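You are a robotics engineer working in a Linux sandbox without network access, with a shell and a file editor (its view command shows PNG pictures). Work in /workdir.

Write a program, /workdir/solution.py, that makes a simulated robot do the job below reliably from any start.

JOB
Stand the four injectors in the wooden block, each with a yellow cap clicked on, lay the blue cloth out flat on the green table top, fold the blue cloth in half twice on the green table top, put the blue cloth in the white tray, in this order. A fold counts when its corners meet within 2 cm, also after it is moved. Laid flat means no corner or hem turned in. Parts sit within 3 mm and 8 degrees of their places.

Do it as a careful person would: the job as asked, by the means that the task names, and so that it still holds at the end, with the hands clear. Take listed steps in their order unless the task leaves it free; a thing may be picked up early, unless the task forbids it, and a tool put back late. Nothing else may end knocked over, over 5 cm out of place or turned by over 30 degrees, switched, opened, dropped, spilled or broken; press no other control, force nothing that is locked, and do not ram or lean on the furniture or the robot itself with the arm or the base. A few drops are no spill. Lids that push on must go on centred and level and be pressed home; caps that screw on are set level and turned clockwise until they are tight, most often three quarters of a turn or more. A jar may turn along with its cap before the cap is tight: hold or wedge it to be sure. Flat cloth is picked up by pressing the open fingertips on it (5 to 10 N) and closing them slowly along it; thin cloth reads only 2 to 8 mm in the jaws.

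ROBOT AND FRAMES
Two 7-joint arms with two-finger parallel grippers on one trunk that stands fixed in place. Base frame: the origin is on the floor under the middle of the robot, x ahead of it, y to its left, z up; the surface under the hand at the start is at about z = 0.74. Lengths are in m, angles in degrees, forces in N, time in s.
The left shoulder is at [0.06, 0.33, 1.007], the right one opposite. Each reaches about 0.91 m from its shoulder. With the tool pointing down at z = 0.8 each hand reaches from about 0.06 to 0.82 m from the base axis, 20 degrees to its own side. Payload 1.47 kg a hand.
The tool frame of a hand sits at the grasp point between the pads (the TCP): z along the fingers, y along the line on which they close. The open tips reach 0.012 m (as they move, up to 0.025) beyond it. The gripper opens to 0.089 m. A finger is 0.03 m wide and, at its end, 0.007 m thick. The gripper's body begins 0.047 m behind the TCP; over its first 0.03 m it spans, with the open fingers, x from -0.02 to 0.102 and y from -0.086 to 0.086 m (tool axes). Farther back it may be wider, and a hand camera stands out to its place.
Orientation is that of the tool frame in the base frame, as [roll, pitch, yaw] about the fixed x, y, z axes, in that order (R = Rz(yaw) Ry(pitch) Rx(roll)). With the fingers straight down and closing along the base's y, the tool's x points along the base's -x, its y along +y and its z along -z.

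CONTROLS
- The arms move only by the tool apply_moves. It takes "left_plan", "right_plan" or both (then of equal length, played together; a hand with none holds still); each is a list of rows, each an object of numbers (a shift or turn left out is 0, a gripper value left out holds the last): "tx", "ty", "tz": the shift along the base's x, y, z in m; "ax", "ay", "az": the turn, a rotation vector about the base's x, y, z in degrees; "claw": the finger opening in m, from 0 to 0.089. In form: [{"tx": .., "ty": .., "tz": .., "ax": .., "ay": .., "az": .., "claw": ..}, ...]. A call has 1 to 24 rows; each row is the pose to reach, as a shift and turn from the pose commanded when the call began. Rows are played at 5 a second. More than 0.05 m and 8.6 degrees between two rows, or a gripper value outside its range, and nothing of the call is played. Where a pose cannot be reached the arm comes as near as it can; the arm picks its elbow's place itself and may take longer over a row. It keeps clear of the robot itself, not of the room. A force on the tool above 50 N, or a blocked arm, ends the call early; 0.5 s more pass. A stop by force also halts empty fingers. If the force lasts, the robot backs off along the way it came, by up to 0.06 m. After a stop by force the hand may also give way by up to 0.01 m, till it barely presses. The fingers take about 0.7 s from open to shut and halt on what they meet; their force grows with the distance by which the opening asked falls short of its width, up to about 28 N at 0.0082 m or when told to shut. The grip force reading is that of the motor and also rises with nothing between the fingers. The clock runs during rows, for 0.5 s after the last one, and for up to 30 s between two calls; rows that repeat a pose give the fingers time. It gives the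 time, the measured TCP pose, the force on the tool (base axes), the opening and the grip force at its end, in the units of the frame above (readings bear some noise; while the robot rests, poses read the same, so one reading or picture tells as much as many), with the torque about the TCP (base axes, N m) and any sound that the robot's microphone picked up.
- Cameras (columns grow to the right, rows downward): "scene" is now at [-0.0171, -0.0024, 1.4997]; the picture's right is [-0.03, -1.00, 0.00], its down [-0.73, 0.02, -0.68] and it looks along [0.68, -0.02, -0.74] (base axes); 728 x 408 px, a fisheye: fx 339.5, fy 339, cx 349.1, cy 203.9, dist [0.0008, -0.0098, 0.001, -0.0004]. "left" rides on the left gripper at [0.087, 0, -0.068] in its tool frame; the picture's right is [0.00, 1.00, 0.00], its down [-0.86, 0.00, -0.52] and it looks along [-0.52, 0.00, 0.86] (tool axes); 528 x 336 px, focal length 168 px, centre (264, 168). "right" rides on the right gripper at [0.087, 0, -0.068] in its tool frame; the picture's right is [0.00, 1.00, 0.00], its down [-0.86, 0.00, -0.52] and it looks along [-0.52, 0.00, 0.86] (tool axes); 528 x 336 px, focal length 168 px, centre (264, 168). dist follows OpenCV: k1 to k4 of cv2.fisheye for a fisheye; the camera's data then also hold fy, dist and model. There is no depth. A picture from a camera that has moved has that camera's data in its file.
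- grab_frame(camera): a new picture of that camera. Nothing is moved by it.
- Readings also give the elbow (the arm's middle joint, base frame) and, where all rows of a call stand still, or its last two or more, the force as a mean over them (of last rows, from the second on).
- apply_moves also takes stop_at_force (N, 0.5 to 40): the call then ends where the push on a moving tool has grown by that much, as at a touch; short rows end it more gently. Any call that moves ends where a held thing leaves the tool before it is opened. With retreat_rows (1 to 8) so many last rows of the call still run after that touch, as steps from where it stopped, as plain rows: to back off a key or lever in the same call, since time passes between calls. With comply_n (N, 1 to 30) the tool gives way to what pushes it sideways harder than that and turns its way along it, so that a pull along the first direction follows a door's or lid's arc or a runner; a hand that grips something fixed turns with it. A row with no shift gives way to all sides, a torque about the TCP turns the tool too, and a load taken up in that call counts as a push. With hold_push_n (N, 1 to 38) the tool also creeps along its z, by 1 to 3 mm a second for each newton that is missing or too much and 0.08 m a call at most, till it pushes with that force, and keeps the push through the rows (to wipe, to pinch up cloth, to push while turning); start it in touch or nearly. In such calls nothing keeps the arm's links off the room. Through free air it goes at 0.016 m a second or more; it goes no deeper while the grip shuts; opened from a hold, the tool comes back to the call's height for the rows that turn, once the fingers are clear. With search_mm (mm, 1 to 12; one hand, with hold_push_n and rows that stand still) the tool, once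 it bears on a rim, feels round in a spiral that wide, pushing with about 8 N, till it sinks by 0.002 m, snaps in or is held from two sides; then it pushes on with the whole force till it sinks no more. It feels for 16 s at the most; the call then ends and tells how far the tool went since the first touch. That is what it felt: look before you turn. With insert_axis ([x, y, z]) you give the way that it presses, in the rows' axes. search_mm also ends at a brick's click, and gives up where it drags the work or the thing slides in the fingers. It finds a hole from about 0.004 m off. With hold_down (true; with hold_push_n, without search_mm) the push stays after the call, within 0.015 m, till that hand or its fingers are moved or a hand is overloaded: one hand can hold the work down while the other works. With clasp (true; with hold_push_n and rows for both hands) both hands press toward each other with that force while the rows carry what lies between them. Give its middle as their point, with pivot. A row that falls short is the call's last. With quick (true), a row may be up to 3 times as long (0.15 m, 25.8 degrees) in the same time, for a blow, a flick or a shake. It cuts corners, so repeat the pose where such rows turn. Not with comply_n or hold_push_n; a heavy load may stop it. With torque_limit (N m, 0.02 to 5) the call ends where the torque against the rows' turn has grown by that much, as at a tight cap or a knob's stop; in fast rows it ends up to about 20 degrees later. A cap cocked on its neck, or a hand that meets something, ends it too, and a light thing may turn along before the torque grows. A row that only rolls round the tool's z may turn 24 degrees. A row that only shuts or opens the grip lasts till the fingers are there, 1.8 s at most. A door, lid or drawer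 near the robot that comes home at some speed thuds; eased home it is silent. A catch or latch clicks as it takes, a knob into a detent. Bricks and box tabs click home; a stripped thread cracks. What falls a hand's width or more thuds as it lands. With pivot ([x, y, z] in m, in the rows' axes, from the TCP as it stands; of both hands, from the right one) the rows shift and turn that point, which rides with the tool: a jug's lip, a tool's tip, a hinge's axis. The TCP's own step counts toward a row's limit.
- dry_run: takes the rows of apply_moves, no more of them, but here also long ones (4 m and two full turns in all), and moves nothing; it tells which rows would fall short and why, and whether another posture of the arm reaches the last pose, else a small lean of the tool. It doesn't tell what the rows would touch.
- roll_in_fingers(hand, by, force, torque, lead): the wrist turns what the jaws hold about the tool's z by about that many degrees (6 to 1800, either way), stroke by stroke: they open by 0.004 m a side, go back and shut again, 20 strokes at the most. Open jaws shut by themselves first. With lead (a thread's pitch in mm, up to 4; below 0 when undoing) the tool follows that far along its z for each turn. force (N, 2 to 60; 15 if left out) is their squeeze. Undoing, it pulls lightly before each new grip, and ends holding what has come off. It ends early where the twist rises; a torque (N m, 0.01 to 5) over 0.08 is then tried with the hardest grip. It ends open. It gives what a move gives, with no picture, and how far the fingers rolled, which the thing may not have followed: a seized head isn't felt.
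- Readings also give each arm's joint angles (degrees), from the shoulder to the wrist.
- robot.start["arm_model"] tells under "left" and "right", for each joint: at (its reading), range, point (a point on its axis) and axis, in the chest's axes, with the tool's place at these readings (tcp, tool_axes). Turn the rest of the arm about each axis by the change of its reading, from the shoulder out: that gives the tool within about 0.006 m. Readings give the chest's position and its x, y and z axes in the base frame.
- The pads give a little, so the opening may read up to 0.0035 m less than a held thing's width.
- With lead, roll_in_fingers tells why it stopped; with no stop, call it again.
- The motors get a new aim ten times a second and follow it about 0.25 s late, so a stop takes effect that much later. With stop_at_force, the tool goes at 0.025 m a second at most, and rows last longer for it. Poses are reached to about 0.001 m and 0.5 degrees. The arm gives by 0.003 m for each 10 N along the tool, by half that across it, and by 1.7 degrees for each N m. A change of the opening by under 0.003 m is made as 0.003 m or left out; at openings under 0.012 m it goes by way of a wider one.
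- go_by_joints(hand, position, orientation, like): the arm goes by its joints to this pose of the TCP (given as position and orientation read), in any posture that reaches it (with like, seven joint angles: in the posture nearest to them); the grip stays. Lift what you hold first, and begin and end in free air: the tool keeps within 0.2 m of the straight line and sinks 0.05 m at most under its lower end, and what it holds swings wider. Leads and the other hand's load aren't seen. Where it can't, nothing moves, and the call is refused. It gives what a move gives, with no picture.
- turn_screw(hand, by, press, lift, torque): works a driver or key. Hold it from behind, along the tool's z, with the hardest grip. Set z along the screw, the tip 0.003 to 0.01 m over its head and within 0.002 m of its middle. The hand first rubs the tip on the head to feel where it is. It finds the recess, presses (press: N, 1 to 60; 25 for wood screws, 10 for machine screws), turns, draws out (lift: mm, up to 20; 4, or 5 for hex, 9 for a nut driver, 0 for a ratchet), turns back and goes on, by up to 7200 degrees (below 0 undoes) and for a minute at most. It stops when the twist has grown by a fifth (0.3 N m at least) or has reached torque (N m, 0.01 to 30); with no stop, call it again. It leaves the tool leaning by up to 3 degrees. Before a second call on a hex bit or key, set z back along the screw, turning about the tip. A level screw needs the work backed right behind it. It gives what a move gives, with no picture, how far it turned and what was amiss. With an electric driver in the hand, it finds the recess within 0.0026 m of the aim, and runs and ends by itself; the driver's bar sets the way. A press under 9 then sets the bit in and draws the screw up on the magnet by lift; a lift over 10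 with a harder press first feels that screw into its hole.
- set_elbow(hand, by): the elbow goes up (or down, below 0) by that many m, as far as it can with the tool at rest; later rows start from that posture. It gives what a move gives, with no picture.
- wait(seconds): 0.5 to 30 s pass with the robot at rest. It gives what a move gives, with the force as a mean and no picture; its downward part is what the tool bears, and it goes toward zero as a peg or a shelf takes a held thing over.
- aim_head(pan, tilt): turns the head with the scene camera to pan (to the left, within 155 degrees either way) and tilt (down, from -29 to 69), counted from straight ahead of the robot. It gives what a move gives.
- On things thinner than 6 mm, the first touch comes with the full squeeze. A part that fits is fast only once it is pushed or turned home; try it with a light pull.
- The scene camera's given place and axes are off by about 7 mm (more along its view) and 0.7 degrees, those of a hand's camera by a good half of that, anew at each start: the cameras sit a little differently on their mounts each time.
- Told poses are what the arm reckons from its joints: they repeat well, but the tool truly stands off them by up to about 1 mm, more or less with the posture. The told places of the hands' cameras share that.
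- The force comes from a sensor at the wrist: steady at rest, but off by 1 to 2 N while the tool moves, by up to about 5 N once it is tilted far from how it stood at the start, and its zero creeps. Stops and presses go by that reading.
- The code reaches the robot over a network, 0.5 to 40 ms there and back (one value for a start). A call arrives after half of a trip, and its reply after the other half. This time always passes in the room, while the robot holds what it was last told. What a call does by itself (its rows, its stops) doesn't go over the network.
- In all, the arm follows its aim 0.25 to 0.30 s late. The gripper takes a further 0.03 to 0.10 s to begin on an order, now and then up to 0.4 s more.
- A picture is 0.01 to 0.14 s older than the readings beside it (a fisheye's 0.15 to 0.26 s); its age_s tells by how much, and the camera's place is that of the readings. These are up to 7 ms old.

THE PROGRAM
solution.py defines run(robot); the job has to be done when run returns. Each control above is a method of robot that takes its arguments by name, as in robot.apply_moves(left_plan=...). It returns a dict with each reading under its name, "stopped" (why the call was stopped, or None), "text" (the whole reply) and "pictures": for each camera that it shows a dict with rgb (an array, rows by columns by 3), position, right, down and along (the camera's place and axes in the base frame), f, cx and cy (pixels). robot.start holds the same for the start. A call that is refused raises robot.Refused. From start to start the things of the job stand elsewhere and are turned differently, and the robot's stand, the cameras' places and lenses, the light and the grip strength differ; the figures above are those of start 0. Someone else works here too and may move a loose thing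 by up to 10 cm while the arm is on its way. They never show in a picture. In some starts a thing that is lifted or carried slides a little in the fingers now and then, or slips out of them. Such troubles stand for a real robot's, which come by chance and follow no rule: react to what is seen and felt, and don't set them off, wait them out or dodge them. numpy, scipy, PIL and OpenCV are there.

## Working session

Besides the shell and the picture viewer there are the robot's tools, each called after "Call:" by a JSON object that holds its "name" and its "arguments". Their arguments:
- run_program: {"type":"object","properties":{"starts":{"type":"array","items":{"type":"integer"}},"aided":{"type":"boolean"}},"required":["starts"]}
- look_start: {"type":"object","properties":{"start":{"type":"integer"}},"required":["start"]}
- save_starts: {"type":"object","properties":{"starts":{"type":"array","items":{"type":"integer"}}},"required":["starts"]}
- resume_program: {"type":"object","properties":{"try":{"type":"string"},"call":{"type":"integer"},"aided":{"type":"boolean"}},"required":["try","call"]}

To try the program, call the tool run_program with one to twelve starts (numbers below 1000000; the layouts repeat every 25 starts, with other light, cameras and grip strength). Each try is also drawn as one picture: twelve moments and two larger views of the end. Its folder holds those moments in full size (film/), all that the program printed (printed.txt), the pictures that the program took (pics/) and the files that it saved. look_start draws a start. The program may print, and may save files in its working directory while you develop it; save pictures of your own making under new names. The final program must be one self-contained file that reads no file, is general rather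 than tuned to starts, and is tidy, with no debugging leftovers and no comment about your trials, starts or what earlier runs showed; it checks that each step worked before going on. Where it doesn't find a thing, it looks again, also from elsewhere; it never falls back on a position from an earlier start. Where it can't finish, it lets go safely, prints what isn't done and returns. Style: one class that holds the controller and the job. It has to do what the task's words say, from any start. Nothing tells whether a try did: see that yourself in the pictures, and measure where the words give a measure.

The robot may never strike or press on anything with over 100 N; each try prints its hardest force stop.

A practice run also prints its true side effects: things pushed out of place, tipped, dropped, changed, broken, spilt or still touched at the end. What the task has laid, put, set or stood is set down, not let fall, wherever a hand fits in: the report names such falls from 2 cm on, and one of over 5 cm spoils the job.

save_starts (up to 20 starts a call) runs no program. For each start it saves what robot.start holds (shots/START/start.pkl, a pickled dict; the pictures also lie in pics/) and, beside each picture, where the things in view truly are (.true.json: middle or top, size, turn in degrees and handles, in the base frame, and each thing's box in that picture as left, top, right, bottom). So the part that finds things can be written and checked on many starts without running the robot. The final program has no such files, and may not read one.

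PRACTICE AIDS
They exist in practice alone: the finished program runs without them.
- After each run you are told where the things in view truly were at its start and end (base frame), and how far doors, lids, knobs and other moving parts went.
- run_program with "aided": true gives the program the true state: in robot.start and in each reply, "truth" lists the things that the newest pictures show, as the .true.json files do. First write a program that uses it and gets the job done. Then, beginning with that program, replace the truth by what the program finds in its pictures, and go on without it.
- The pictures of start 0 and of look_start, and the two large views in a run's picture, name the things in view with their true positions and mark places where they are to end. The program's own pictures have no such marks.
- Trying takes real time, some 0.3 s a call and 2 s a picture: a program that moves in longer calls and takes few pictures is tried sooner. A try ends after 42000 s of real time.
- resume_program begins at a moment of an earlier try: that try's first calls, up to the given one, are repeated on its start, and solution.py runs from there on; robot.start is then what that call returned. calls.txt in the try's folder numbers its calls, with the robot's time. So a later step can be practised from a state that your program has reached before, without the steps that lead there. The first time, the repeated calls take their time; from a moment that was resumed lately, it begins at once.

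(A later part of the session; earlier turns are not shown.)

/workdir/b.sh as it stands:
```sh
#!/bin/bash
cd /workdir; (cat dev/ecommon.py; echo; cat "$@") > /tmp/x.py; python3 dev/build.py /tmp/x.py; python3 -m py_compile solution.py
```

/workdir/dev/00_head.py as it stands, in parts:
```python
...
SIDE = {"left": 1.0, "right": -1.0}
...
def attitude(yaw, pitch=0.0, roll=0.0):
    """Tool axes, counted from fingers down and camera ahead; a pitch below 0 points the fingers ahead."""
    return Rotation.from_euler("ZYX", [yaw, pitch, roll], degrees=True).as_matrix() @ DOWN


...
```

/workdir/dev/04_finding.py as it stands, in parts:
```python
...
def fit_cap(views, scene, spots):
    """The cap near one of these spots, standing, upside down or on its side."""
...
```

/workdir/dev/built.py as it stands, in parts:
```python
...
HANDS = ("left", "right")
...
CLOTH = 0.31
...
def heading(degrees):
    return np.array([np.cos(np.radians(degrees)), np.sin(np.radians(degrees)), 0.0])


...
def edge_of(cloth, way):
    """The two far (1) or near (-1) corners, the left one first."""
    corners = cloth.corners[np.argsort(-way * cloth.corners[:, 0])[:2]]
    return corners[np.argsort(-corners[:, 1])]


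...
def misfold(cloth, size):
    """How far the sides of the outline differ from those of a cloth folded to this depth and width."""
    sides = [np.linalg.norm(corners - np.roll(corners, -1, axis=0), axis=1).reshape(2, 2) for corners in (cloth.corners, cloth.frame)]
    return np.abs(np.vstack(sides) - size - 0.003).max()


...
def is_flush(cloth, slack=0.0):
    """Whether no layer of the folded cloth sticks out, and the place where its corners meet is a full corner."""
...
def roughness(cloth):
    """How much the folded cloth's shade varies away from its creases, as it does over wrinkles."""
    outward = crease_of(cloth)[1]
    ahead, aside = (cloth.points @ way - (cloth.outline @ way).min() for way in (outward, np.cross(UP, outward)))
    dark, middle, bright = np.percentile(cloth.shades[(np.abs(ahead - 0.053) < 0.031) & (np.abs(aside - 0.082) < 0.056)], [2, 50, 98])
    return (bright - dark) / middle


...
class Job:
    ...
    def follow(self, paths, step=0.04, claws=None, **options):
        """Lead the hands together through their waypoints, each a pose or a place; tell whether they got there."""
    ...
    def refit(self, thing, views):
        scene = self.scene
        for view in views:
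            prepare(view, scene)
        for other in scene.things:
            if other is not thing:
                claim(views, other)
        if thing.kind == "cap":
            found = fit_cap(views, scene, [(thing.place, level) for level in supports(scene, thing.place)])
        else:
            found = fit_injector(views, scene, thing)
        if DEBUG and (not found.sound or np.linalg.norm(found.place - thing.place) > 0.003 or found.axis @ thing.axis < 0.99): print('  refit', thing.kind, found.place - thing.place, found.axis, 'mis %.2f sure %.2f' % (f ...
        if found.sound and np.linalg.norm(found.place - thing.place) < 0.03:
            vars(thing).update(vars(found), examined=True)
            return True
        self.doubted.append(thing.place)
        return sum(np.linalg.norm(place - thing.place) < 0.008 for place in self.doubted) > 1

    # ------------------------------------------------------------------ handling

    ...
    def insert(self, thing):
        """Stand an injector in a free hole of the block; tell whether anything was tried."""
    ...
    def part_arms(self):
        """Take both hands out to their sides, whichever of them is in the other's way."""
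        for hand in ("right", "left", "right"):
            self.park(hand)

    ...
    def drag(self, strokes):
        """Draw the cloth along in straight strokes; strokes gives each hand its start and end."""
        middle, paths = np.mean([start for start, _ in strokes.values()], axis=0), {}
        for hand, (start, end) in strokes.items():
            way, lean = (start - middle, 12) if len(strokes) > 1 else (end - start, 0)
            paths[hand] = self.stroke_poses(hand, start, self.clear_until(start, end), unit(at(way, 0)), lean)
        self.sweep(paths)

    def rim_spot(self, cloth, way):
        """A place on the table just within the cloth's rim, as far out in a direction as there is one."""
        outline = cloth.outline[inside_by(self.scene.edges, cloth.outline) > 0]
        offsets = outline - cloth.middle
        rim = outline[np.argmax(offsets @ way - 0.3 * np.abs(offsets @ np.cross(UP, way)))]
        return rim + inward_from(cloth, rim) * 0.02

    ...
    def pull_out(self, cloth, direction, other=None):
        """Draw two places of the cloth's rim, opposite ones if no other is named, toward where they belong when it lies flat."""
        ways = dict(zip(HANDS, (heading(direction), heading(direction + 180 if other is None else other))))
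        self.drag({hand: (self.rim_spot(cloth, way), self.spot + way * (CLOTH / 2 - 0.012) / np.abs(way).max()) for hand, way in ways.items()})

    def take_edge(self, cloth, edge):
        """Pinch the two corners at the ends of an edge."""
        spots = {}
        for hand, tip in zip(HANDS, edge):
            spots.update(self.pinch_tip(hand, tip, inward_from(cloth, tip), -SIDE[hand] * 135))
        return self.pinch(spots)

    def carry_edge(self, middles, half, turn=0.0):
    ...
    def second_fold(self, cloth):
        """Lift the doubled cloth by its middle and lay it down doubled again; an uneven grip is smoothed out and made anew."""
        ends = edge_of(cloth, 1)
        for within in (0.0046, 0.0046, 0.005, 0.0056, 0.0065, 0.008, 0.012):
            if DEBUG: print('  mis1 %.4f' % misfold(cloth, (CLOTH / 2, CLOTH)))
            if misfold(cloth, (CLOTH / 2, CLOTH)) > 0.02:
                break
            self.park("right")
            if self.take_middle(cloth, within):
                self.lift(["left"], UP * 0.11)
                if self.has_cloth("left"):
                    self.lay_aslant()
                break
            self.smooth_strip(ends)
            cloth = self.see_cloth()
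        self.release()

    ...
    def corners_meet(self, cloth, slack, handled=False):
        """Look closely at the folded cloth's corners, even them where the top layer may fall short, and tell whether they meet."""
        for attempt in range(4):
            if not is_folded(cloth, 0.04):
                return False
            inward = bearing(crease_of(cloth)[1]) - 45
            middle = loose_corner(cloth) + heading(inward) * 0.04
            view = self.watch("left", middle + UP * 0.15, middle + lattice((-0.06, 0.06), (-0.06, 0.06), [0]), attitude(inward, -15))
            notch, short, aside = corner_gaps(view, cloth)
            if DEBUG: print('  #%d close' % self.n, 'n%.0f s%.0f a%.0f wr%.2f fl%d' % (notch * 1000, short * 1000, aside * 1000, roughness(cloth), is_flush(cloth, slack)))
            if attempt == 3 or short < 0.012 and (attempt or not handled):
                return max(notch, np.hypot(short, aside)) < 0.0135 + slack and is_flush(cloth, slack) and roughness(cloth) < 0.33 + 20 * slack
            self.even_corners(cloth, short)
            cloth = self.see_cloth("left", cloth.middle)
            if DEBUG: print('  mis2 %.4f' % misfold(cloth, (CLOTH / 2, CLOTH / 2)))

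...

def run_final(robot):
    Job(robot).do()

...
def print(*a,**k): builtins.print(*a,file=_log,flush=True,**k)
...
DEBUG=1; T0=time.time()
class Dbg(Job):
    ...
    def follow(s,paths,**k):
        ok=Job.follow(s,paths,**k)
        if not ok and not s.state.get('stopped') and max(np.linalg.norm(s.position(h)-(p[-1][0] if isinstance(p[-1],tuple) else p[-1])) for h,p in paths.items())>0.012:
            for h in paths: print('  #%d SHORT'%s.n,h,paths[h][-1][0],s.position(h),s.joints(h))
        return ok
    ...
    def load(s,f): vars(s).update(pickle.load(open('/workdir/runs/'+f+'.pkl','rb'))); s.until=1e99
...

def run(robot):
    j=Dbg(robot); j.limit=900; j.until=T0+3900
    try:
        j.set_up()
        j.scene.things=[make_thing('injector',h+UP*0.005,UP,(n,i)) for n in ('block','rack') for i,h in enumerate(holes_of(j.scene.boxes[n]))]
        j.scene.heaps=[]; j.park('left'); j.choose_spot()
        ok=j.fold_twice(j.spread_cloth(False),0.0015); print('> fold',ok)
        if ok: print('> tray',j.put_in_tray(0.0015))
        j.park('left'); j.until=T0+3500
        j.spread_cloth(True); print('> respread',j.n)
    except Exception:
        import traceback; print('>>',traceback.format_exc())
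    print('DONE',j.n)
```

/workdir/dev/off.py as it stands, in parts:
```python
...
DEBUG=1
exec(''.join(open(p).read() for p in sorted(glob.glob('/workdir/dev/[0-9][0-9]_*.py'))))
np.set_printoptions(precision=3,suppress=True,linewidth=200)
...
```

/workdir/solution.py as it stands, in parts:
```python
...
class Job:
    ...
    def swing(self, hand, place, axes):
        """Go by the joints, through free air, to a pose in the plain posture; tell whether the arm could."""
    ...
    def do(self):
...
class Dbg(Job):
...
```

```bash
cd /workdir; grep -n -B4 -A3 'STOP\|force' runs/157_start311/log.txt | cut -c1-260 | head -60
```

```text
124-  flat 0.1579 [197. 101. 129. 148.] (2.0, 7)
125-  #587 drag ('l', array([66., 20.]), array([143.,  64.,   6.]), array([-2., -2.,  9.])) ('r', array([-32., -93.]), array([-141.,  -67.,    1.]), array([ 4., -1.,  5.])) 
126-#596 1394s CLOTH 0.395 0.4 0.781 S396 (3,-229,5) (28,-30,1) (124,148,3) (75,45,1)
127-  flat 0.1544 [130. 169.  66. 258.] (1.3, -29)
128:  #601 STOP apply_moves stopped in row 3 (left hand): the arm was blocked (arm near the other arm); the commanded pose is now the measured one
129-  #602 TEXT right hand out of reach, approached as far as the arm can: row 1
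130:  #603 STOP apply_moves stopped in row 8 (right hand): the force on the tool passed its limit at 54 N (the readings are from after the stop) (hand on the other arm); the commanded pose is now the measured one
131:  #608 STOP apply_moves stopped in row 3 (left hand): the arm was blocked (arm near the other arm); the commanded pose is now the measured one
132-  #609 TEXT right hand out of reach, approached as far as the arm can: row 1
133:  #610 STOP apply_moves stopped in row 8 (left hand): the force on the tool passed its limit at 64 N (the readings are from after the stop) (hand on the other arm); the commanded pose is now the measured one
134-#620 1466s CLOTH 0.394 0.4 0.781 S396 (3,-229,5) (28,-30,1) (124,148,3) (75,45,1)
135-  flat 0.1562 [130. 170.  61. 256.] (1.8, -28)
136-  #627 drag ('l', array([113., 134.]), array([ 54., 141.,   2.]), array([ 2., -1.,  7.])) ('r', array([ -21., -203.]), array([ -50., -143.,    2.]), array([ 1., -2.,  6.])) 
```

```bash
cd /workdir; sed -n 596,622p runs/157_start311/calls.txt | cut -c1-330; cat dev/10_motion.py
```

```text
596 1394.3 s grab_frame
597 1396.4 s apply_moves
598 1399.8 s apply_moves
599 1405.5 s apply_moves
600 1410.9 s apply_moves
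601 1412.8 s apply_moves
602 1414.5 s set_elbow
603 1416.7 s apply_moves
604 1422.8 s apply_moves
605 1427.0 s apply_moves
606 1432.4 s apply_moves
607 1437.8 s apply_moves
608 1439.5 s apply_moves
609 1440.9 s set_elbow
610 1442.8 s apply_moves
611 1448.4 s apply_moves
612 1452.4 s apply_moves
613 1454.4 s apply_moves
614 1456.4 s apply_moves
615 1460.7 s apply_moves
616 1461.7 s wait
617 1461.7 s grab_frame
618 1464.5 s apply_moves
619 1465.5 s wait
620 1465.5 s grab_frame
621 1467.7 s apply_moves
622 1471.0 s apply_moves

class Job:
    """The controller of the two arms, and the job that they do."""

    def __init__(self, robot):
        self.robot = robot
        self.state = robot.start
        self.models = {hand: Record(**{key: np.array(value, float) for key, value in robot.start["arm_model"][hand].items()})
                       for hand in HANDS}
        self.chest = np.array(robot.start["chest position"], float)
        self.mounts = {hand: np.zeros(6) for hand in HANDS}
        self.gains = {hand: np.ones(3, np.float32) for hand in HANDS}
        self.scene = Record(table=0.74, boxes={}, things=[], heaps=[], edges=None, area=None)
        self.heard = ""
        self.least_room = ROOMY
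        self.failed = []
        self.doubted = []
        self.tipped = []
        self.slid = {}
        self.clicked = set()
        self.spot = None
        self.taken = None
        self.facing = {}
        self.steps_done = 0

    # ------------------------------------------------------------------ readings

    def call(self, name, **arguments):
        reply = getattr(self.robot, name)(**arguments)
        if "left_position" in reply:
            self.state = reply
        self.heard += "".join(line for line in reply["text"].splitlines() if line.startswith("heard"))
        return reply

    def position(self, hand):
        return np.array(self.state[hand + "_position"], float)

    def axes(self, hand):
        return Rotation.from_euler("xyz", self.state[hand + "_orientation"], degrees=True).as_matrix()

    def joints(self, hand):
        return np.array(self.state[hand + "_joint angles"], float)

    def width(self, hand):
        return self.state[hand + "_gripper_width"]

    def force(self, hand):
        return np.array(self.state[hand + "_force"], float)

    # ------------------------------------------------------------------ postures

    def azimuth(self, hand, place):
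        """The direction from the hand's shoulder to a place."""
        return bearing(np.asarray(place) - self.chest - self.models[hand].point[0])

    def posture(self, hand, place, axes, near=None):
        """The joint angles of the plain elbow-up posture for a pose, or None; near is a posture to go on from."""
        if near is None:
            swing = self.azimuth(hand, place - 0.2 * axes[:, 2])
            twist = wrap(bearing(axes[:, 0] + np.cross(axes[:, 1], -UP)) - swing)
            joints = np.array([-SIDE[hand] * swing, 0.0, 0.0, 110.0, 0.0, 70.0, SIDE[hand] * twist])
        else:
            joints = np.array(near, float)
        moving = [0, 1, 3, 4, 5, 6]
        for _ in range(30):
            reached, turned, jacobian, _ = arm_chain(self.models[hand], joints)
            miss = np.r_[place - self.chest - reached, cv2.Rodrigues(axes @ turned.T)[0][:, 0]]
            if np.abs(miss).max() < 0.001:
                if near is None:
                    joints[6] = wrap(joints[6])
                return joints
            part = jacobian[:, moving]
            change = np.degrees(np.linalg.solve(part.T @ part + 1e-4 * np.eye(6), part.T @ miss))
            joints[moving] += change * min(1.0, 20.0 / np.abs(change).max())
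        return None

    def path_strain(self, hand, poses):
        """The worst strain of the arm along a path of poses."""
        joints, worst = None, 0.0
        for place, axes in self.between(poses, 0.06, 20.0):
            joints = self.posture(hand, place, axes, joints)
            if joints is not None and place is poses[0][0] and apart(place, self.position(hand)) < 0.002:
                joints[6] = self.joints(hand)[6] + wrap(joints[6] - self.joints(hand)[6])
            worst = max(worst, strain(joints))
            if worst > 2:
                break
        return worst

    def leaning(self, hand, place, axes, beyond=0.0, elbow=58):
        """The pose with the TCP, or a point beyond it, at a place, leaning out or in only as much as the reach demands."""
        across = heading(self.azimuth(hand, place) - 90)
        for lean in range(0, 76, 4) if apart(place, self.chest + self.models[hand].point[0]) > 0.4 else range(0, -62, -4):
            turned = spin(across * np.radians(lean)) @ axes
            if within_reach(self.posture(hand, place - beyond * turned[:, 2], turned), elbow):
                break
        return place - beyond * turned[:, 2], turned

    # ------------------------------------------------------------------ moving

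    @staticmethod
    def steps(start, end, step, turn):
        angle = Rotation.from_matrix(end[1] @ start[1].T).magnitude()
        return max(int(np.ceil(max(np.linalg.norm(end[0] - start[0]) / step, np.degrees(angle) / turn) - 1e-6)), 1)

    @staticmethod
    def leg(start, end, count):
        vector = Rotation.from_matrix(end[1] @ start[1].T).as_rotvec()
        return [(start[0] + (end[0] - start[0]) * part, spin(vector * part) @ start[1])
                for part in np.arange(1, count + 1) / count]

    def between(self, poses, step, turn):
        """The poses along a path, no farther apart than a step and a turn."""
        return poses[:1] + [pose for start, end in zip(poses, poses[1:])
                            for pose in self.leg(start, end, self.steps(start, end, step, turn))]

    def pose(self, hand):
        return self.position(hand), self.axes(hand)

    def follow(self, paths, step=0.04, claws=None, **options):
        """Lead the hands together through their waypoints, each a pose or a place; tell whether they got there."""
        while True:
            ends, tracks = {hand: self.pose(hand) for hand in paths}, {hand: [] for hand in paths}
            for points in zip(*paths.values()):
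                starts = ends
                ends = {hand: (np.asarray(point[0], float), point[1]) if isinstance(point, tuple)
                        else (np.asarray(point, float), starts[hand][1]) for hand, point in zip(paths, points)}
                count = max(self.steps(starts[hand], ends[hand], step, 7.5) for hand in paths)
                for hand in paths:
                    tracks[hand] += self.leg(starts[hand], ends[hand], count)
            plans = {}
            for hand, track in tracks.items():
                place, axes = self.pose(hand)
                rows = [dict(zip(("tx", "ty", "tz", "ax", "ay", "az"), map(float, np.r_[
                    goal - place, Rotation.from_matrix(turned @ axes.T).as_rotvec(degrees=True)]))) for goal, turned in track[:22]]
                if claws and hand in claws:
                    rows = [dict(row, claw=float(claws[hand])) for row in rows]
                plans[hand + "_plan"] = rows + rows[-1:] * (2 if len(track) <= 22 else 0)
            if self.call("apply_moves", **plans, **options)["stopped"]:
                return False
            missed = max(np.linalg.norm(self.position(hand) - track[:22][-1][0]) for hand, track in tracks.items())
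            paths = {hand: track[22:] for hand, track in tracks.items()}
            if missed > 0.04 or not any(paths.values()):
                return missed < 0.005

    def move(self, hand, place, axes=None, claw=None, **options):
        goal = (place, self.axes(hand) if axes is None else axes)
        return self.follow({hand: [goal]}, claws=None if claw is None else {hand: claw}, **options)

    def shift(self, hand, by, **options):
        return self.move(hand, self.position(hand) + by, **options)

    def grip(self, hands, opening):
        hands = [hands] if isinstance(hands, str) else hands
        self.call("apply_moves", **{hand + "_plan": [{"claw": float(opening)}] for hand in hands})

    def swing(self, hand, place, axes):
        """Go by the joints, through free air, to a pose in the plain posture; tell whether the arm could."""
        joints = self.posture(hand, np.asarray(place, float), axes)
        try:
            if joints is not None:
                self.call("go_by_joints", hand=hand, position=[float(v) for v in place], like=[float(v) for v in joints],
                          orientation=[float(v) for v in Rotation.from_matrix(axes).as_euler("xyz", degrees=True)])
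        except self.robot.Refused:
            if DEBUG: print('  swing refused')
            return False
        return joints is not None

    def raise_elbow(self, hand):
        """The elbow sags outward as the arm works, which costs reach; put it back on top."""
        if abs(np.prod(np.sin(np.radians(self.joints(hand)[1:3])))) > 0.35:
            self.call("set_elbow", hand=hand, by=0.3)

    def wound_up(self, hand):
        """Whether the shoulder and the upper arm have turned far against each other, as they do little by little."""
        return abs(self.joints(hand)[0] + SIDE[hand] * self.azimuth(hand, self.position(hand))) > 90

    def route(self, room, body, poses, low):
        """A path raised to pass over all that lies below it: on one level, or low, with the lie of the land."""
        steps = self.between(poses, 0.012, 7.0)
        places, heights = np.array([place for place, _ in steps]), np.zeros(len(steps))
        ends = places[[0, -1], 2]
        points = placed(body, [(at(place, 0), axes) for place, axes in steps])
        for level in np.arange(ends.min() + 0.25, ends.min() - 0.001, -0.01):
            unknown = heights == 0
            if unknown.any():
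                heights[unknown] = np.where(clearance(room, points[unknown] + UP * level) < 0.012, level + 0.01, 0)
        heights = ndimage.maximum_filter1d(np.maximum(heights, ends.min()), 3)
        if not low:
            return [(at(place, max(place[2], heights.max())), axes) for place, axes in poses]
        heights[[0, -1]] = np.maximum(heights[[0, -1]], ends)
        order = np.arange(len(steps))
        heights = (heights - 0.012 * np.abs(order[:, None] - order)).max(axis=1)
        return [(at(place, height), axes) for (place, axes), height in zip(steps, heights)]

    def travel(self, hand, goal, opening=None, held=None):
        """Take a hand to a pose by a way that is clear and easy on the arm; what it holds goes low and slowly."""
        start, room = self.pose(hand), obstacles(self.scene, *([held.thing] if held else []))
        widths = np.linspace(self.width(hand), self.width(hand) if opening is None else opening, 3)
        body = np.vstack([gripper_points(width) for width in set(widths.round(3))] + ([held.skin] if held else []))
        middle, options = (start[0] + goal[0]) / 2, []
        for twist in (None, 0, 60, -60, 110, -110):
            midway = [] if twist is None else [self.leaning(hand, middle, attitude(self.azimuth(hand, middle) + twist))]
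            way = self.route(room, body, [start, *midway, goal], held)
            options.append((self.path_strain(hand, [start, *way, goal]), way))
            if options[-1][0] < 1.05:
                break
        worst, way = min(options, key=lambda option: option[0])
        tight = clearance(room, placed(body, [start, goal])) < 0.012
        if tight[0]:
            self.move(hand, *way[0], step=0.015, stop_at_force=4.5 if held else 15)
            if held and self.state["stopped"]:
                if DEBUG: print('  caught', self.state["stopped"], self.force(hand))
                self.move(hand, *start, step=0.015)
                return False
        self.raise_elbow(hand)
        high = max(goal[0][2], self.scene.table + 0.24)
        awkward = worst > 0.2 + max(1.4, *(strain(self.posture(hand, *end)) for end in (start, goal)))
        if awkward or self.wound_up(hand) and not held:
            self.move(hand, *self.leaning(hand, at(start[0], max(start[0][2], high)), start[1]))
            if self.swing(hand, *self.leaning(hand, at(goal[0], high), goal[1])):
                way = way[-1:]
            elif awkward:
                return False
        way = way if held else [pose for pose in way for _ in range(2)]
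        arrived = self.follow({hand: way + ([] if tight[1] else [goal])}, step=0.018 if held else 0.04,
                              claws=None if opening is None else {hand: opening})
        self.raise_elbow(hand)
        return self.move(hand, *goal, step=0.015, stop_at_force=8) if arrived and tight[1] else arrived
```

View /workdir/runs/157_start311/c0596.png

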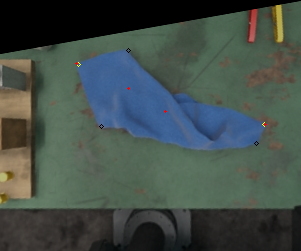

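```bash
cd /workdir; grep -c 'other arm' runs/1[2-5]*/log.txt 2>/dev/null | grep -v ':0' ; grep -h 'STOP' runs/1[3-5]*/log.txt | cut -c1-170 | sed 's/#[0-9]*//; s/row [0-9]*//' | sort | uniq -c | sort -rn | head -20; grep -n -A14 'def park' dev/11_looking.py dev/12_handling.py; python3 - <<'E'
import pickle,sys
sys.path.insert(0,'/workdir')
d=pickle.load(open('/workdir/runs/157_start311/st596.pkl','rb')); print(d['spot'])
E
```

```text
runs/143_start311/log.txt:2
runs/143_start314/log.txt:1
runs/157_start311/log.txt:7
     19    STOP apply_moves stopped in  (left hand): it sank and bears again, or is held from two sides; the commanded pose is now the measured one
      4    STOP apply_moves stopped in  (right hand): the held thing left the tool; the commanded pose is now the measured one
      2    STOP apply_moves stopped in  (left hand): the held thing left the tool; the commanded pose is now the measured one
      2    STOP apply_moves stopped in  (left hand): the arm was blocked (arm near the other arm); the commanded pose is now the measured one
      1    STOP apply_moves stopped in  (right hand): the force on the tool passed its limit at 54 N (the readings are from after the stop) (hand on the other arm); the 
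      1    STOP apply_moves stopped in  (left hand): the force on the tool passed its limit at 64 N (the readings are from after the stop) (hand on the other arm); the c
dev/11_looking.py:53:    def park(self, hand):
dev/11_looking.py-54-        place = self.chest + [0.38, SIDE[hand] * 0.45, 0.08]
dev/11_looking.py-55-        self.travel(hand, (place, attitude(0)), OPEN)
dev/11_looking.py-56-
dev/11_looking.py-57-    def set_up(self):
dev/11_looking.py-58-        """Get to know the cameras and the things that stay where they are."""
dev/11_looking.py-59-        scene, views = self.scene, []
dev/11_looking.py-60-        for hand in HANDS:
dev/11_looking.py-61-            self.swing(hand, self.chest + [0.42, 0.05 + SIDE[hand] * 0.29, 0.1], attitude(0, -30))
dev/11_looking.py-62-            self.grip(hand, OPEN)
dev/11_looking.py-63-        middle = at(self.chest + [0.55, 0, 0], scene.table)
dev/11_looking.py-64-        for hand in HANDS:
dev/11_looking.py-65-            view = self.view(hand)
dev/11_looking.py-66-            ahead, seen = from_above(view, level_grid(middle + [0.1, -0.05, 0], 0.2, 0.005))
dev/11_looking.py-67-            shown = view.rgb[is_green(view.rgb * TABLE_COLOUR / np.median(ahead[seen], axis=0)) & view.free]
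[ 0.58538376 -0.10567537  0.74      ]
```

```bash
cd /workdir; python3 - <<'E'
import glob,re,pickle,numpy as np
rows=[]
for f in sorted(glob.glob('runs/1[3-5]*/log.txt')):
    d=f[:-8]; st=sorted(glob.glob(d+'/st*.pkl'),key=lambda s:int(re.findall(r'st(\d+).pkl',s)[0]))
    if not st: continue
    try: spot=pickle.load(open(st[-1],'rb'))['spot']
    except Exception as e: continue
    if spot is None: continue
    for l in open(f):
        if ' drag ' in l and "('l'" in l and "('r'" in l:
            a=[np.array(eval('['+x+']')) for x in re.findall(r'array\(\[([^\]]*)\]\)',l)]
            for tag,L,R in (('s',a[0],a[3]),('e',a[1][:2],a[4][:2])):
                L=L/1000+spot[:2]; R=R/1000+spot[:2]
                def seg(p,s,e):
                    t=np.clip((p-s)@(e-s)/((e-s)@(e-s)),0,1); return np.linalg.norm(p-s-t*(e-s))
                g=min(seg(L,np.array([.06,-.33]),R),seg(R,np.array([.06,.33]),L))
                rows.append((g,L[1]-R[1],L[0]-R[0],tag,d,l.split()[0]))
rows.sort()
print(len(rows))
for r in rows[:25]: print('%.3f dy %.3f dx %.3f'%r[:3],*r[3:])
g=np.array([r[0] for r in rows if r[3]=='s']); print(np.percentile(g,[1,2,5,10,20,50]))
E
```

```text
1670
0.003 dy -0.095 dx -0.245 s runs/157_start311 #535
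0.050 dy 0.003 dx 0.105 s runs/157_start300 #572
0.055 dy -0.059 dx -0.264 s runs/143_start314 #1531
0.063 dy -0.025 dx -0.166 s runs/157_start307 #512
0.070 dy -0.090 dx -0.248 s runs/143_start312 #1503
0.078 dy 0.002 dx -0.135 s runs/143_start312 #1421
0.079 dy 0.034 dx -0.115 s runs/143_start312 #1961
0.084 dy 0.050 dx -0.122 s runs/143_start311 #1703
0.087 dy 0.044 dx -0.106 s runs/157_start308 #570
0.087 dy -0.028 dx -0.215 s runs/157_start255 #439
0.091 dy 0.036 dx -0.143 s runs/150_start308 #96
0.091 dy 0.018 dx -0.146 s runs/157_start312 #507
0.091 dy 0.052 dx -0.154 s runs/143_start311 #817
0.091 dy 0.054 dx -0.158 s runs/150_start311 #96
0.093 dy 0.038 dx -0.146 s runs/143_start308 #438
0.093 dy 0.052 dx -0.158 s runs/157_start311 #97
0.093 dy 0.054 dx -0.157 s runs/147_start311 #95
0.093 dy 0.032 dx -0.211 s runs/157_start251 #94
0.094 dy 0.061 dx -0.154 s runs/156_start311 #96
0.096 dy 0.053 dx -0.100 s runs/143_start306 #800
0.097 dy 0.089 dx -0.248 s runs/138_start263 #96
0.100 dy 0.055 dx 0.096 s runs/143_start311 #1090
0.101 dy 0.053 dx -0.160 s runs/143_start314 #1385
0.102 dy 0.055 dx -0.166 e runs/143_start311 #1703
0.103 dy 0.045 dx -0.152 s runs/157_start308 #96
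[0.08694084 0.09349258 0.11542303 0.14359161 0.19431301 0.26938701]
```

```bash
cd /workdir; cp dev/14_cloth.py dev/keep_14_ctx21.txt; cp dev/15_folding.py dev/keep_15_ctx21b.txt; python3 - <<'E'
def sub(f,a,b):
    s=open(f).read(); assert s.count(a)==1,(f,a,s.count(a)); open(f,'w').write(s.replace(a,b))
f='dev/14_cloth.py'
sub(f,'''                    return True
            self.part_arms()
        return False
''','''                    return True
                self.follow({hand: [above[hand]] for hand in poses}, step=0.02)
            self.part_arms()
        return False
''')
sub(f,'''        """Draw two places of the cloth's rim, opposite ones if no other is named, toward where they belong when it lies flat."""
        ways = dict(zip(HANDS, (heading(direction), heading(direction + 180 if other is None else other))))
        self.drag({hand: (self.rim_spot(cloth, way), self.spot + way * (CLOTH / 2 - 0.012) / np.abs(way).max()) for hand, way in ways.items()})
''','''        """Draw two places of the cloth's rim, opposite ones if no other is named, toward where they belong when it lies flat.

        The direction is turned sideways as far as it takes to keep the arms from crossing.
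        """
        for angle in np.linspace(direction, 90, 8):
            ways = dict(zip(HANDS, (heading(angle), heading(angle + 180 if other is None else other))))
            starts = {hand: self.rim_spot(cloth, way) for hand, way in ways.items()}
            if starts["left"][1] - starts["right"][1] > 0.045:
                break
        self.drag({hand: (starts[hand], self.spot + way * (CLOTH / 2 - 0.012) / np.abs(way).max()) for hand, way in ways.items()})
''')
f='dev/15_folding.py'
sub(f,'''        ends = edge_of(cloth, 1)
        for within in (0.0046, 0.0046, 0.005, 0.0056, 0.0065, 0.008, 0.012):
            if DEBUG: print('  mis1 %.4f' % misfold(cloth, (CLOTH / 2, CLOTH)))
            if misfold(cloth, (CLOTH / 2, CLOTH)) > 0.02:
''','''        ends = edge_of(cloth, 1)
        for smoothed, within in enumerate((0.0057, 0.0057, 0.006, 0.0065, 0.008, 0.012)):
            if DEBUG: print('  mis1 %.4f' % misfold(cloth, (CLOTH / 2, CLOTH)))
            if misfold(cloth, (CLOTH / 2, CLOTH)) > (0.0115 if smoothed else 0.02):
''')
sub(f,'''                return max(notch, np.hypot(short, aside)) < 0.0135 + slack and is_flush(cloth, slack) and roughness(cloth) < 0.33 + 20 * slack
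''','''                smooth = roughness(cloth) < (0.2 if handled else 0.33) + 20 * slack
                return smooth and is_flush(cloth, slack) and max(notch, np.hypot(short, aside)) < 0.0135 + slack
''')
E
cat > dev/build.py <<'E'
import sys,glob,re
parts=sorted(glob.glob('/workdir/dev/[0-9][0-9]_*.py'))
s=''.join(open(p).read() for p in parts)
if len(sys.argv)>1:
    s=s.replace('\ndef run(robot):','\ndef run_final(robot):')
    s+='\n'+open('/workdir/dev/dbg.py').read()+'\n'+open(sys.argv[1]).read()
else:
    s=''.join(l for l in s.splitlines(True) if not re.match(r'\s*if DEBUG\b',l))
open('/workdir/solution.py','w').write(s)
open('/workdir/dev/built.py','w').write(s)
E
python3 dev/build.py; python3 -m py_compile solution.py && echo ok; grep -n 'DEBUG\|print(' solution.py; wc solution.py
cat > dev/unused.py <<'E'
import ast,re,collections
s=open('/workdir/solution.py').read(); t=ast.parse(s)
names=collections.Counter(re.findall(r'[A-Za-z_]\w*',re.sub(r'""".*?"""','',s,flags=re.S)))
for n in ast.walk(t):
    if isinstance(n,(ast.FunctionDef,ast.ClassDef)) and names[n.name]<2: print('unused def',n.name,n.lineno)
    if isinstance(n,(ast.Import,ast.ImportFrom)):
        for a in n.names:
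            if names[a.asname or a.name]<2: print('unused import',a.name)
for n in t.body:
    if isinstance(n,ast.Assign):
        for x in ast.walk(n.targets[0]):
            if isinstance(x,ast.Name) and names[x.id]<2: print('unused const',x.id)
for f in ast.walk(t):
    if isinstance(f,ast.FunctionDef):
        st={x.id for x in ast.walk(f) if isinstance(x,ast.Name) and isinstance(x.ctx,ast.Store)}|{a.arg for a in f.args.args}
        ld={x.id for x in ast.walk(f) if isinstance(x,ast.Name) and isinstance(x.ctx,ast.Load)}
        u=st-ld-{'_','self'}
        if u: print('unused local',f.name,u)
st={x.attr for x in ast.walk(t) if isinstance(x,ast.Attribute) and isinstance(x.ctx,ast.Store)}
ld={x.attr for x in ast.walk(t) if isinstance(x,ast.Attribute) and isinstance(x.ctx,ast.Load)}
print('attrs never read',st-ld)
kw={k.arg for c in ast.walk(t) if isinstance(c,ast.Call) and getattr(c.func,'id','')=='Record' for k in c.keywords if k.arg}
print('record fields never read',kw-ld)
print('longest line',max(map(len,s.splitlines())))
E
python3 dev/unused.py; python3 -m pyflakes solution.py 2>&1 | head; cat dev/ecommon.py; grep -h 'close' runs/157*/log.txt | awk '{print $6}' | tr '\n' ' '
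```

```text
ok
2285:            print("Done: " + "; ".join(STEPS) + ".")
2287:            print(f"Stopped, as {trouble}. Not done: " + "; ".join(STEPS[self.steps_done:]) + ".")
  2292  15530 129536 solution.py
unused def __init__ 956
unused const OTHER
unused local fit_cap {'scene'}
unused local calibrate {'residual'}
attrs never read set()
record fields never read set()
longest line 160
python3.13: No module named pyflakes
wr0.17 wr0.11 wr0.11 wr0.12 wr0.36 wr0.30 wr0.29 wr0.11 wr0.06 wr0.06 wr0.15 wr0.05 wr0.05 wr0.35 wr0.11 wr0.08 wr0.12 wr0.09 wr0.09 wr0.24 wr0.14 wr0.10 wr0.11 wr0.12 wr0.08 wr0.16 wr0.06 wr0.06 wr0.24 wr0.11 wr0.12 wr0.09 wr0.08 wr0.07 wr0.23 wr0.16 wr0.14 wr0.16 wr0.10 wr0.11 
```

```bash
cd /workdir; grep -n 'OTHER' dev/*.py | head; grep -n -B2 -A6 'residual' dev/0*.py dev/1*.py | cut -c1-200 | head -40; grep -n 'fit_cap\|fit_injector' dev/[01]*.py | cut -c1-200; cat dev/e44.py; cat dev/ecommon.py | head -30
```

```text
dev/00_head.py:15:OTHER = {"left": "right", "right": "left"}
dev/built.py:15:OTHER = {"left": "right", "right": "left"}
dev/e27.py:9:            j.pic(cam); K=np.array(j.true('blue cloth')[0]['own_corners'])[order]; d=j.tips(OTHER[cam])-j.tips(cam)
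dev/e31.py:21:        closed = loose + along * (slope @ along); far=v['far']; near=OTHER[far]
dev/11_looking.py-48-            view = self.view(hand)
dev/11_looking.py-49-            pictures.append(dict(view.picture, rgb=view.rgb))
dev/11_looking.py:50:        self.mounts[hand], residual = mount_error(pictures, middle)
dev/11_looking.py:51:        if DEBUG: print('cal', hand, self.mounts[hand], residual)
dev/11_looking.py-52-
dev/11_looking.py-53-    def park(self, hand):
dev/11_looking.py-54-        place = self.chest + [0.38, SIDE[hand] * 0.45, 0.08]
dev/11_looking.py-55-        self.travel(hand, (place, attitude(0)), OPEN)
dev/11_looking.py-56-
dev/11_looking.py-57-    def set_up(self):
dev/04_finding.py:268:def fit_injector(views, scene, guess):
dev/04_finding.py:286:def fit_cap(views, scene, spots):
dev/04_finding.py:327:            thing = fit_injector(views, scene, best_guess(views, scene, view.place, view.directions[row, column]))
dev/04_finding.py:331:            thing = fit_cap(views, scene, spots)
dev/11_looking.py:158:            found = fit_cap(views, scene, [(thing.place, level) for level in supports(scene, thing.place)])
dev/11_looking.py:160:            found = fit_injector(views, scene, thing)
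def run(robot):
    j=Dbg(robot); j.limit=3500; j.until=T0+8400
    try:
        j.do(); print('DONE',j.n,j.state['clock'],time.time()-T0)
    except Exception:
        print('Error at end')
```

```bash
cd /workdir; grep -n -A32 '^def mount_error' dev/0*.py | cut -c1-200; sed -n 286,290p dev/04_finding.py; sed -n 36,52p dev/11_looking.py
```

```text
dev/02_pictures.py:96:def mount_error(pictures, middle):
dev/02_pictures.py-97-    """The camera's shift and turn on its mount that make its views of the table agree, and how well they do."""
dev/02_pictures.py-98-    error = np.zeros(6)
dev/02_pictures.py-99-    for _ in range(2):
dev/02_pictures.py-100-        views = [make_view(picture, error) for picture in pictures]
dev/02_pictures.py-101-        matches = table_matches(views, middle)
dev/02_pictures.py-102-        if len(matches) < 25:
dev/02_pictures.py-103-            return error, np.inf
dev/02_pictures.py-104-
dev/02_pictures.py-105-        def misfit(trial):
dev/02_pictures.py-106-            ends = np.zeros((2, len(matches), 3))
dev/02_pictures.py-107-            for index, (picture, shift) in enumerate(zip(pictures, trial[6:].reshape(-1, 3))):
dev/02_pictures.py-108-                view = make_view(dict(picture, rgb=0, position=picture["position"] + shift), trial[:6])
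dev/02_pictures.py-109-                for end in range(2):
dev/02_pictures.py-110-                    own = matches[:, end] == index
dev/02_pictures.py-111-                    ends[end, own] = on_level(view, matches[own, 2 + 2 * end:4 + 2 * end], middle[2])
dev/02_pictures.py-112-            gaps = (ends[0] - ends[1])[:, :2].ravel() / 0.0005
dev/02_pictures.py-113-            return np.r_[gaps / (1 + gaps ** 2) ** 0.25, trial / spreads]
dev/02_pictures.py-114-
dev/02_pictures.py-115-        spreads = np.repeat([0.004, 0.006, 0.0004], [3, 3, 3 * len(pictures)])
dev/02_pictures.py-116-        fit = least_squares(misfit, np.r_[error, np.zeros(3 * len(pictures))], x_scale=spreads)
dev/02_pictures.py-117-        error = fit.x[:6]
dev/02_pictures.py-118-    return error, float(np.median(np.abs(fit.fun)) * 0.0005)
dev/02_pictures.py-119-
def fit_cap(views, scene, spots):
    """The cap near one of these spots, standing, upside down or on its side."""
    fits = [fit_outline(views, make_thing("cap", at(spot, level + depth_below("cap", axis[2])), axis), on_its_level, 3)
            for spot, level in spots for axis in (UP, heading(0), heading(60), heading(120))]
    cap = min(fits, key=lambda fit: fit.misfit)
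        return self.view(hand)

    def calibrate(self, hand, middle):
        """Find how the hand's camera sits on its mount, from views of the bare table."""
        azimuth, pictures = self.azimuth(hand, middle), []
        for twist, pitch, eye in ((-80, -20, (0.07, 0.0, 0.22)), (-45, -28, (-0.05, -0.04, 0.21)), (-25, 0, (0.04, -0.06, 0.18)),
                                  (25, -28, (-0.04, 0.05, 0.25)), (40, 0, (0.08, 0.02, 0.19)), (80, -20, (-0.02, -0.05, 0.22))):
            axes = attitude(azimuth + twist, pitch)
            place = middle + eye - axes @ CAMERA_AT
            while strain(self.posture(hand, place, axes)) > 1.2 and apart(place, middle) < 0.3:
                place = place - heading(azimuth) * 0.02 * np.sign(apart(place, self.chest + self.models[hand].point[0]) - 0.45)
            self.travel(hand, (place, axes), OPEN)
            view = self.view(hand)
            pictures.append(dict(view.picture, rgb=view.rgb))
        self.mounts[hand], residual = mount_error(pictures, middle)
        if DEBUG: print('cal', hand, self.mounts[hand], residual)
```

```bash
cd /workdir; python3 - <<'E'
def sub(f,a,b):
    s=open(f).read(); assert s.count(a)==1,(f,a,s.count(a)); open(f,'w').write(s.replace(a,b))
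sub('dev/00_head.py','OTHER = {"left": "right", "right": "left"}\n','')
sub('dev/02_pictures.py',' agree, and how well they do."""',' agree."""')
sub('dev/02_pictures.py','            return error, np.inf\n','            break\n')
sub('dev/02_pictures.py','    return error, float(np.median(np.abs(fit.fun)) * 0.0005)\n','    return error\n')
sub('dev/11_looking.py','self.mounts[hand], residual = ','self.mounts[hand] = ')
sub('dev/11_looking.py',"self.mounts[hand], residual)","self.mounts[hand])")
sub('dev/04_finding.py','def fit_cap(views, scene, spots)','def fit_cap(views, spots)')
sub('dev/04_finding.py','thing = fit_cap(views, scene, spots)','thing = fit_cap(views, spots)')
sub('dev/11_looking.py','fit_cap(views, scene, [','fit_cap(views, [')
E
python3 dev/build.py; python3 dev/unused.py; cp solution.py dev/final_a.txt
cat > dev/e60.py <<'E'
def run(robot):
    j=Dbg(robot); j.load('157_start311/st596'); j.limit=60
    for hand in HANDS:
        j.swing(hand, j.chest + [0.42, 0.05 + SIDE[hand] * 0.29, 0.1], attitude(0, -30))
    S=j.spot
    ends={h:S+w*(CLOTH/2-0.012)/np.abs(w).max() for h,w in zip(HANDS,(heading(160),heading(340)))}
    try: j.drag({'left':(S+[-0.008,0.005,0.003],ends['left']),'right':(S+[0.132,0.052,0.003],ends['right'])})
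    except RuntimeError: pass
    print('end',j.n)
E
./b.sh dev/e60.py
```

```text
unused def __init__ 955
attrs never read set()
record fields never read set()
longest line 160
```

Call:
{"name": "run_program", "arguments": {"starts": [311], "aided": true}}

```text
start 311: the program ran to its end; ended at 63 s after 18 calls; force stops 0; side effects: none; picture: runs/158_start311/film.png
truly, at the start (base frame, m): tested injector middle [0.677, 0.341, 0.752], turned 91.0 degrees; tested injector middle [0.67, 0.248, 0.802], turned -90.0 degrees; tested injector middle [0.67, 0.202, 0.802], turned -90.0 degrees; tested injector middle [0.67, 0.156, 0.802], turned -90.0 degrees; yellow dust cap middle [0.447, 0.177, 0.759], turned 176.0 degrees; yellow dust cap middle [0.49, 0.166, 0.759], turned 89.0 degrees; yellow dust cap middle [0.461, 0.332, 0.748], turned -179.0 degrees; blue cloth middle [0.591, -0.407, 0.761], its own corners [[0.66, -0.324, 0.754], [0.65, -0.444, 0.741], [0.528, -0.422, 0.741], [0.621, -0.36, 0.777]], 20% lying open; green table top top [0.77, 0.04, 0.74], turned -90.0 degrees; cloth tray top [0.87, 0.183, 0.744], turned -102.0 degrees; carrying block middle [0.572, 0.225, 0.777], turned -90.0 degrees; injector board middle [0.58, 0.225, 0.77], turned -90.0 degrees; orange t-shirt middle [0.563, 0.509, 0.783], its own corners (two of the hem, then the upper outer ends) [[0.444, 0.508, 0.749], [0.601, 0.526, 0.745], [0.467, 0.391, 0.757], [0.484, 0.589, 0.749]], the middle of its top edge [0.692, 0.44, 0.746], 14% lying open; laundry tray middle [0.57, 0.501, 0.762], turned -89.0 degrees
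truly, at the end (base frame, m): tested injector middle [0.677, 0.341, 0.752], turned 91.0 degrees; tested injector middle [0.67, 0.248, 0.802], turned -90.0 degrees; tested injector middle [0.67, 0.202, 0.802], turned -90.0 degrees; tested injector middle [0.67, 0.156, 0.802], turned -90.0 degrees; yellow dust cap middle [0.447, 0.177, 0.759], turned 176.0 degrees; yellow dust cap middle [0.49, 0.166, 0.759], turned 89.0 degrees; yellow dust cap middle [0.461, 0.332, 0.748], turned -179.0 degrees; blue cloth middle [0.591, -0.407, 0.761], its own corners [[0.66, -0.324, 0.754], [0.65, -0.444, 0.741], [0.528, -0.422, 0.741], [0.621, -0.36, 0.777]], 20% lying open; green table top top [0.77, 0.04, 0.74], turned -90.0 degrees; cloth tray top [0.87, 0.183, 0.744], turned -102.0 degrees; orange t-shirt middle [0.563, 0.509, 0.783], its own corners (two of the hem, then the upper outer ends) [[0.444, 0.508, 0.749], [0.601, 0.526, 0.745], [0.467, 0.391, 0.757], [0.484, 0.589, 0.749]], the middle of its top edge [0.692, 0.44, 0.746], 14% lying open; laundry tray middle [0.57, 0.501, 0.762], turned -89.0 degrees; carrying block middle [0.572, 0.225, 0.777], turned -90.0 degrees
```

```bash
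cd /workdir; cat runs/158_start311/log.txt | cut -c1-250; cat runs/158_start311/calls.txt | tr '\n' ';'; nproc; for f in runs/143*/log.txt; do grep -h 'INJ DONE\|^DONE' $f | tr '\n' ' '; echo; done
```

```text
  #5 TEXT left hand out of reach, approached as far as the arm can: row 1 (row 1: the arm would meet the other arm; short by 0.009 m and 0.0 degrees)
  #5 SHORT left [ 0.5774 -0.1023  0.7739] [ 0.5666 -0.0567  0.8403] [ 26.3  43.1  17.4  77.4 -16.8  64.1 -23.9]
  #5 SHORT right [ 0.7159 -0.0547  0.7739] [ 0.7248 -0.0937  0.8367] [ -2.6  61.8  44.7  57.1 -40.   70.3 -73.6]
  #7 TEXT right hand out of reach, approached as far as the arm can: row 1
  #13 STOP apply_moves stopped in row 3 (left hand): the arm was blocked (arm near the other arm); the commanded pose is now the measured one
  #13 TEXT left hand out of reach, approached as far as the arm can: row 3 (row 3: the arm would meet the other arm; short by 0.009 m and 0.0 degrees)
  #13 TEXT right hand out of reach, approached as far as the arm can: row 3 (row 3: the arm would meet the other arm; short by 0.009 m and 0.0 degrees)
  #15 TEXT right hand out of reach, approached as far as the arm can: row 1
end 18
1 3.7 s go_by_joints;2 7.6 s go_by_joints;3 13.3 s apply_moves;4 18.3 s apply_moves;5 20.2 s apply_moves;6 21.4 s apply_moves;7 22.8 s set_elbow;8 27.6 s apply_moves;9 33.0 s apply_moves;10 35.0 s apply_moves;11 40.4 s apply_moves;12 46.0 s apply_moves;13 48.4 s apply_moves;14 49.8 s apply_moves;15 51.6 s set_elbow;16 56.4 s apply_moves;17 61.2 s apply_moves;18 63.2 s apply_moves;2
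#626 INJ DONE 1253s cpu 173 real 1591     print('#%d INJ DONE %.0fs cpu %.0f real %.0f'%(s.n,s.state['clock'],time.process_time(),time.time()-T0)); Job.put_away_cloth(s) 
#557 INJ DONE 1068s cpu 116 real 1369 DONE 840 1695.1 2863.855484724045 
#841 INJ DONE 1654s cpu 240 real 2163 DONE 1151 2344.7 3722.9518427848816 
#1019 INJ DONE 1813s cpu 150 real 2221 DONE 1310 2463.9 3748.4494047164917 
#592 INJ DONE 1104s cpu 130 real 1356 DONE 1368 2966.2 5669.2311062812805 
#587 INJ DONE 1094s cpu 101 real 1402 DONE 876 1710.3 2800.470314025879 
#398 INJ DONE 723s cpu 50 real 956 DONE 658 1294.3 2329.1695194244385 
#455 INJ DONE 844s cpu 89 real 1104 DONE 814 1632.7 3105.7091252803802 
#787 INJ DONE 1446s cpu 174 real 1855 DONE 1758 3733.5 7599.227242708206 
#777 INJ DONE 1370s cpu 112 real 1725     print('#%d INJ DONE %.0fs cpu %.0f real %.0f'%(s.n,s.state['clock'],time.process_time(),time.time()-T0)); Job.put_away_cloth(s) 
#929 INJ DONE 1776s cpu 174 real 2170     print('#%d INJ DONE %.0fs cpu %.0f real %.0f'%(s.n,s.state['clock'],time.process_time(),time.time()-T0)); Job.put_away_cloth(s) 
#897 INJ DONE 1605s cpu 199 real 2061     print('#%d INJ DONE %.0fs cpu %.0f real %.0f'%(s.n,s.state['clock'],time.process_time(),time.time()-T0)); Job.put_away_cloth(s) 
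```

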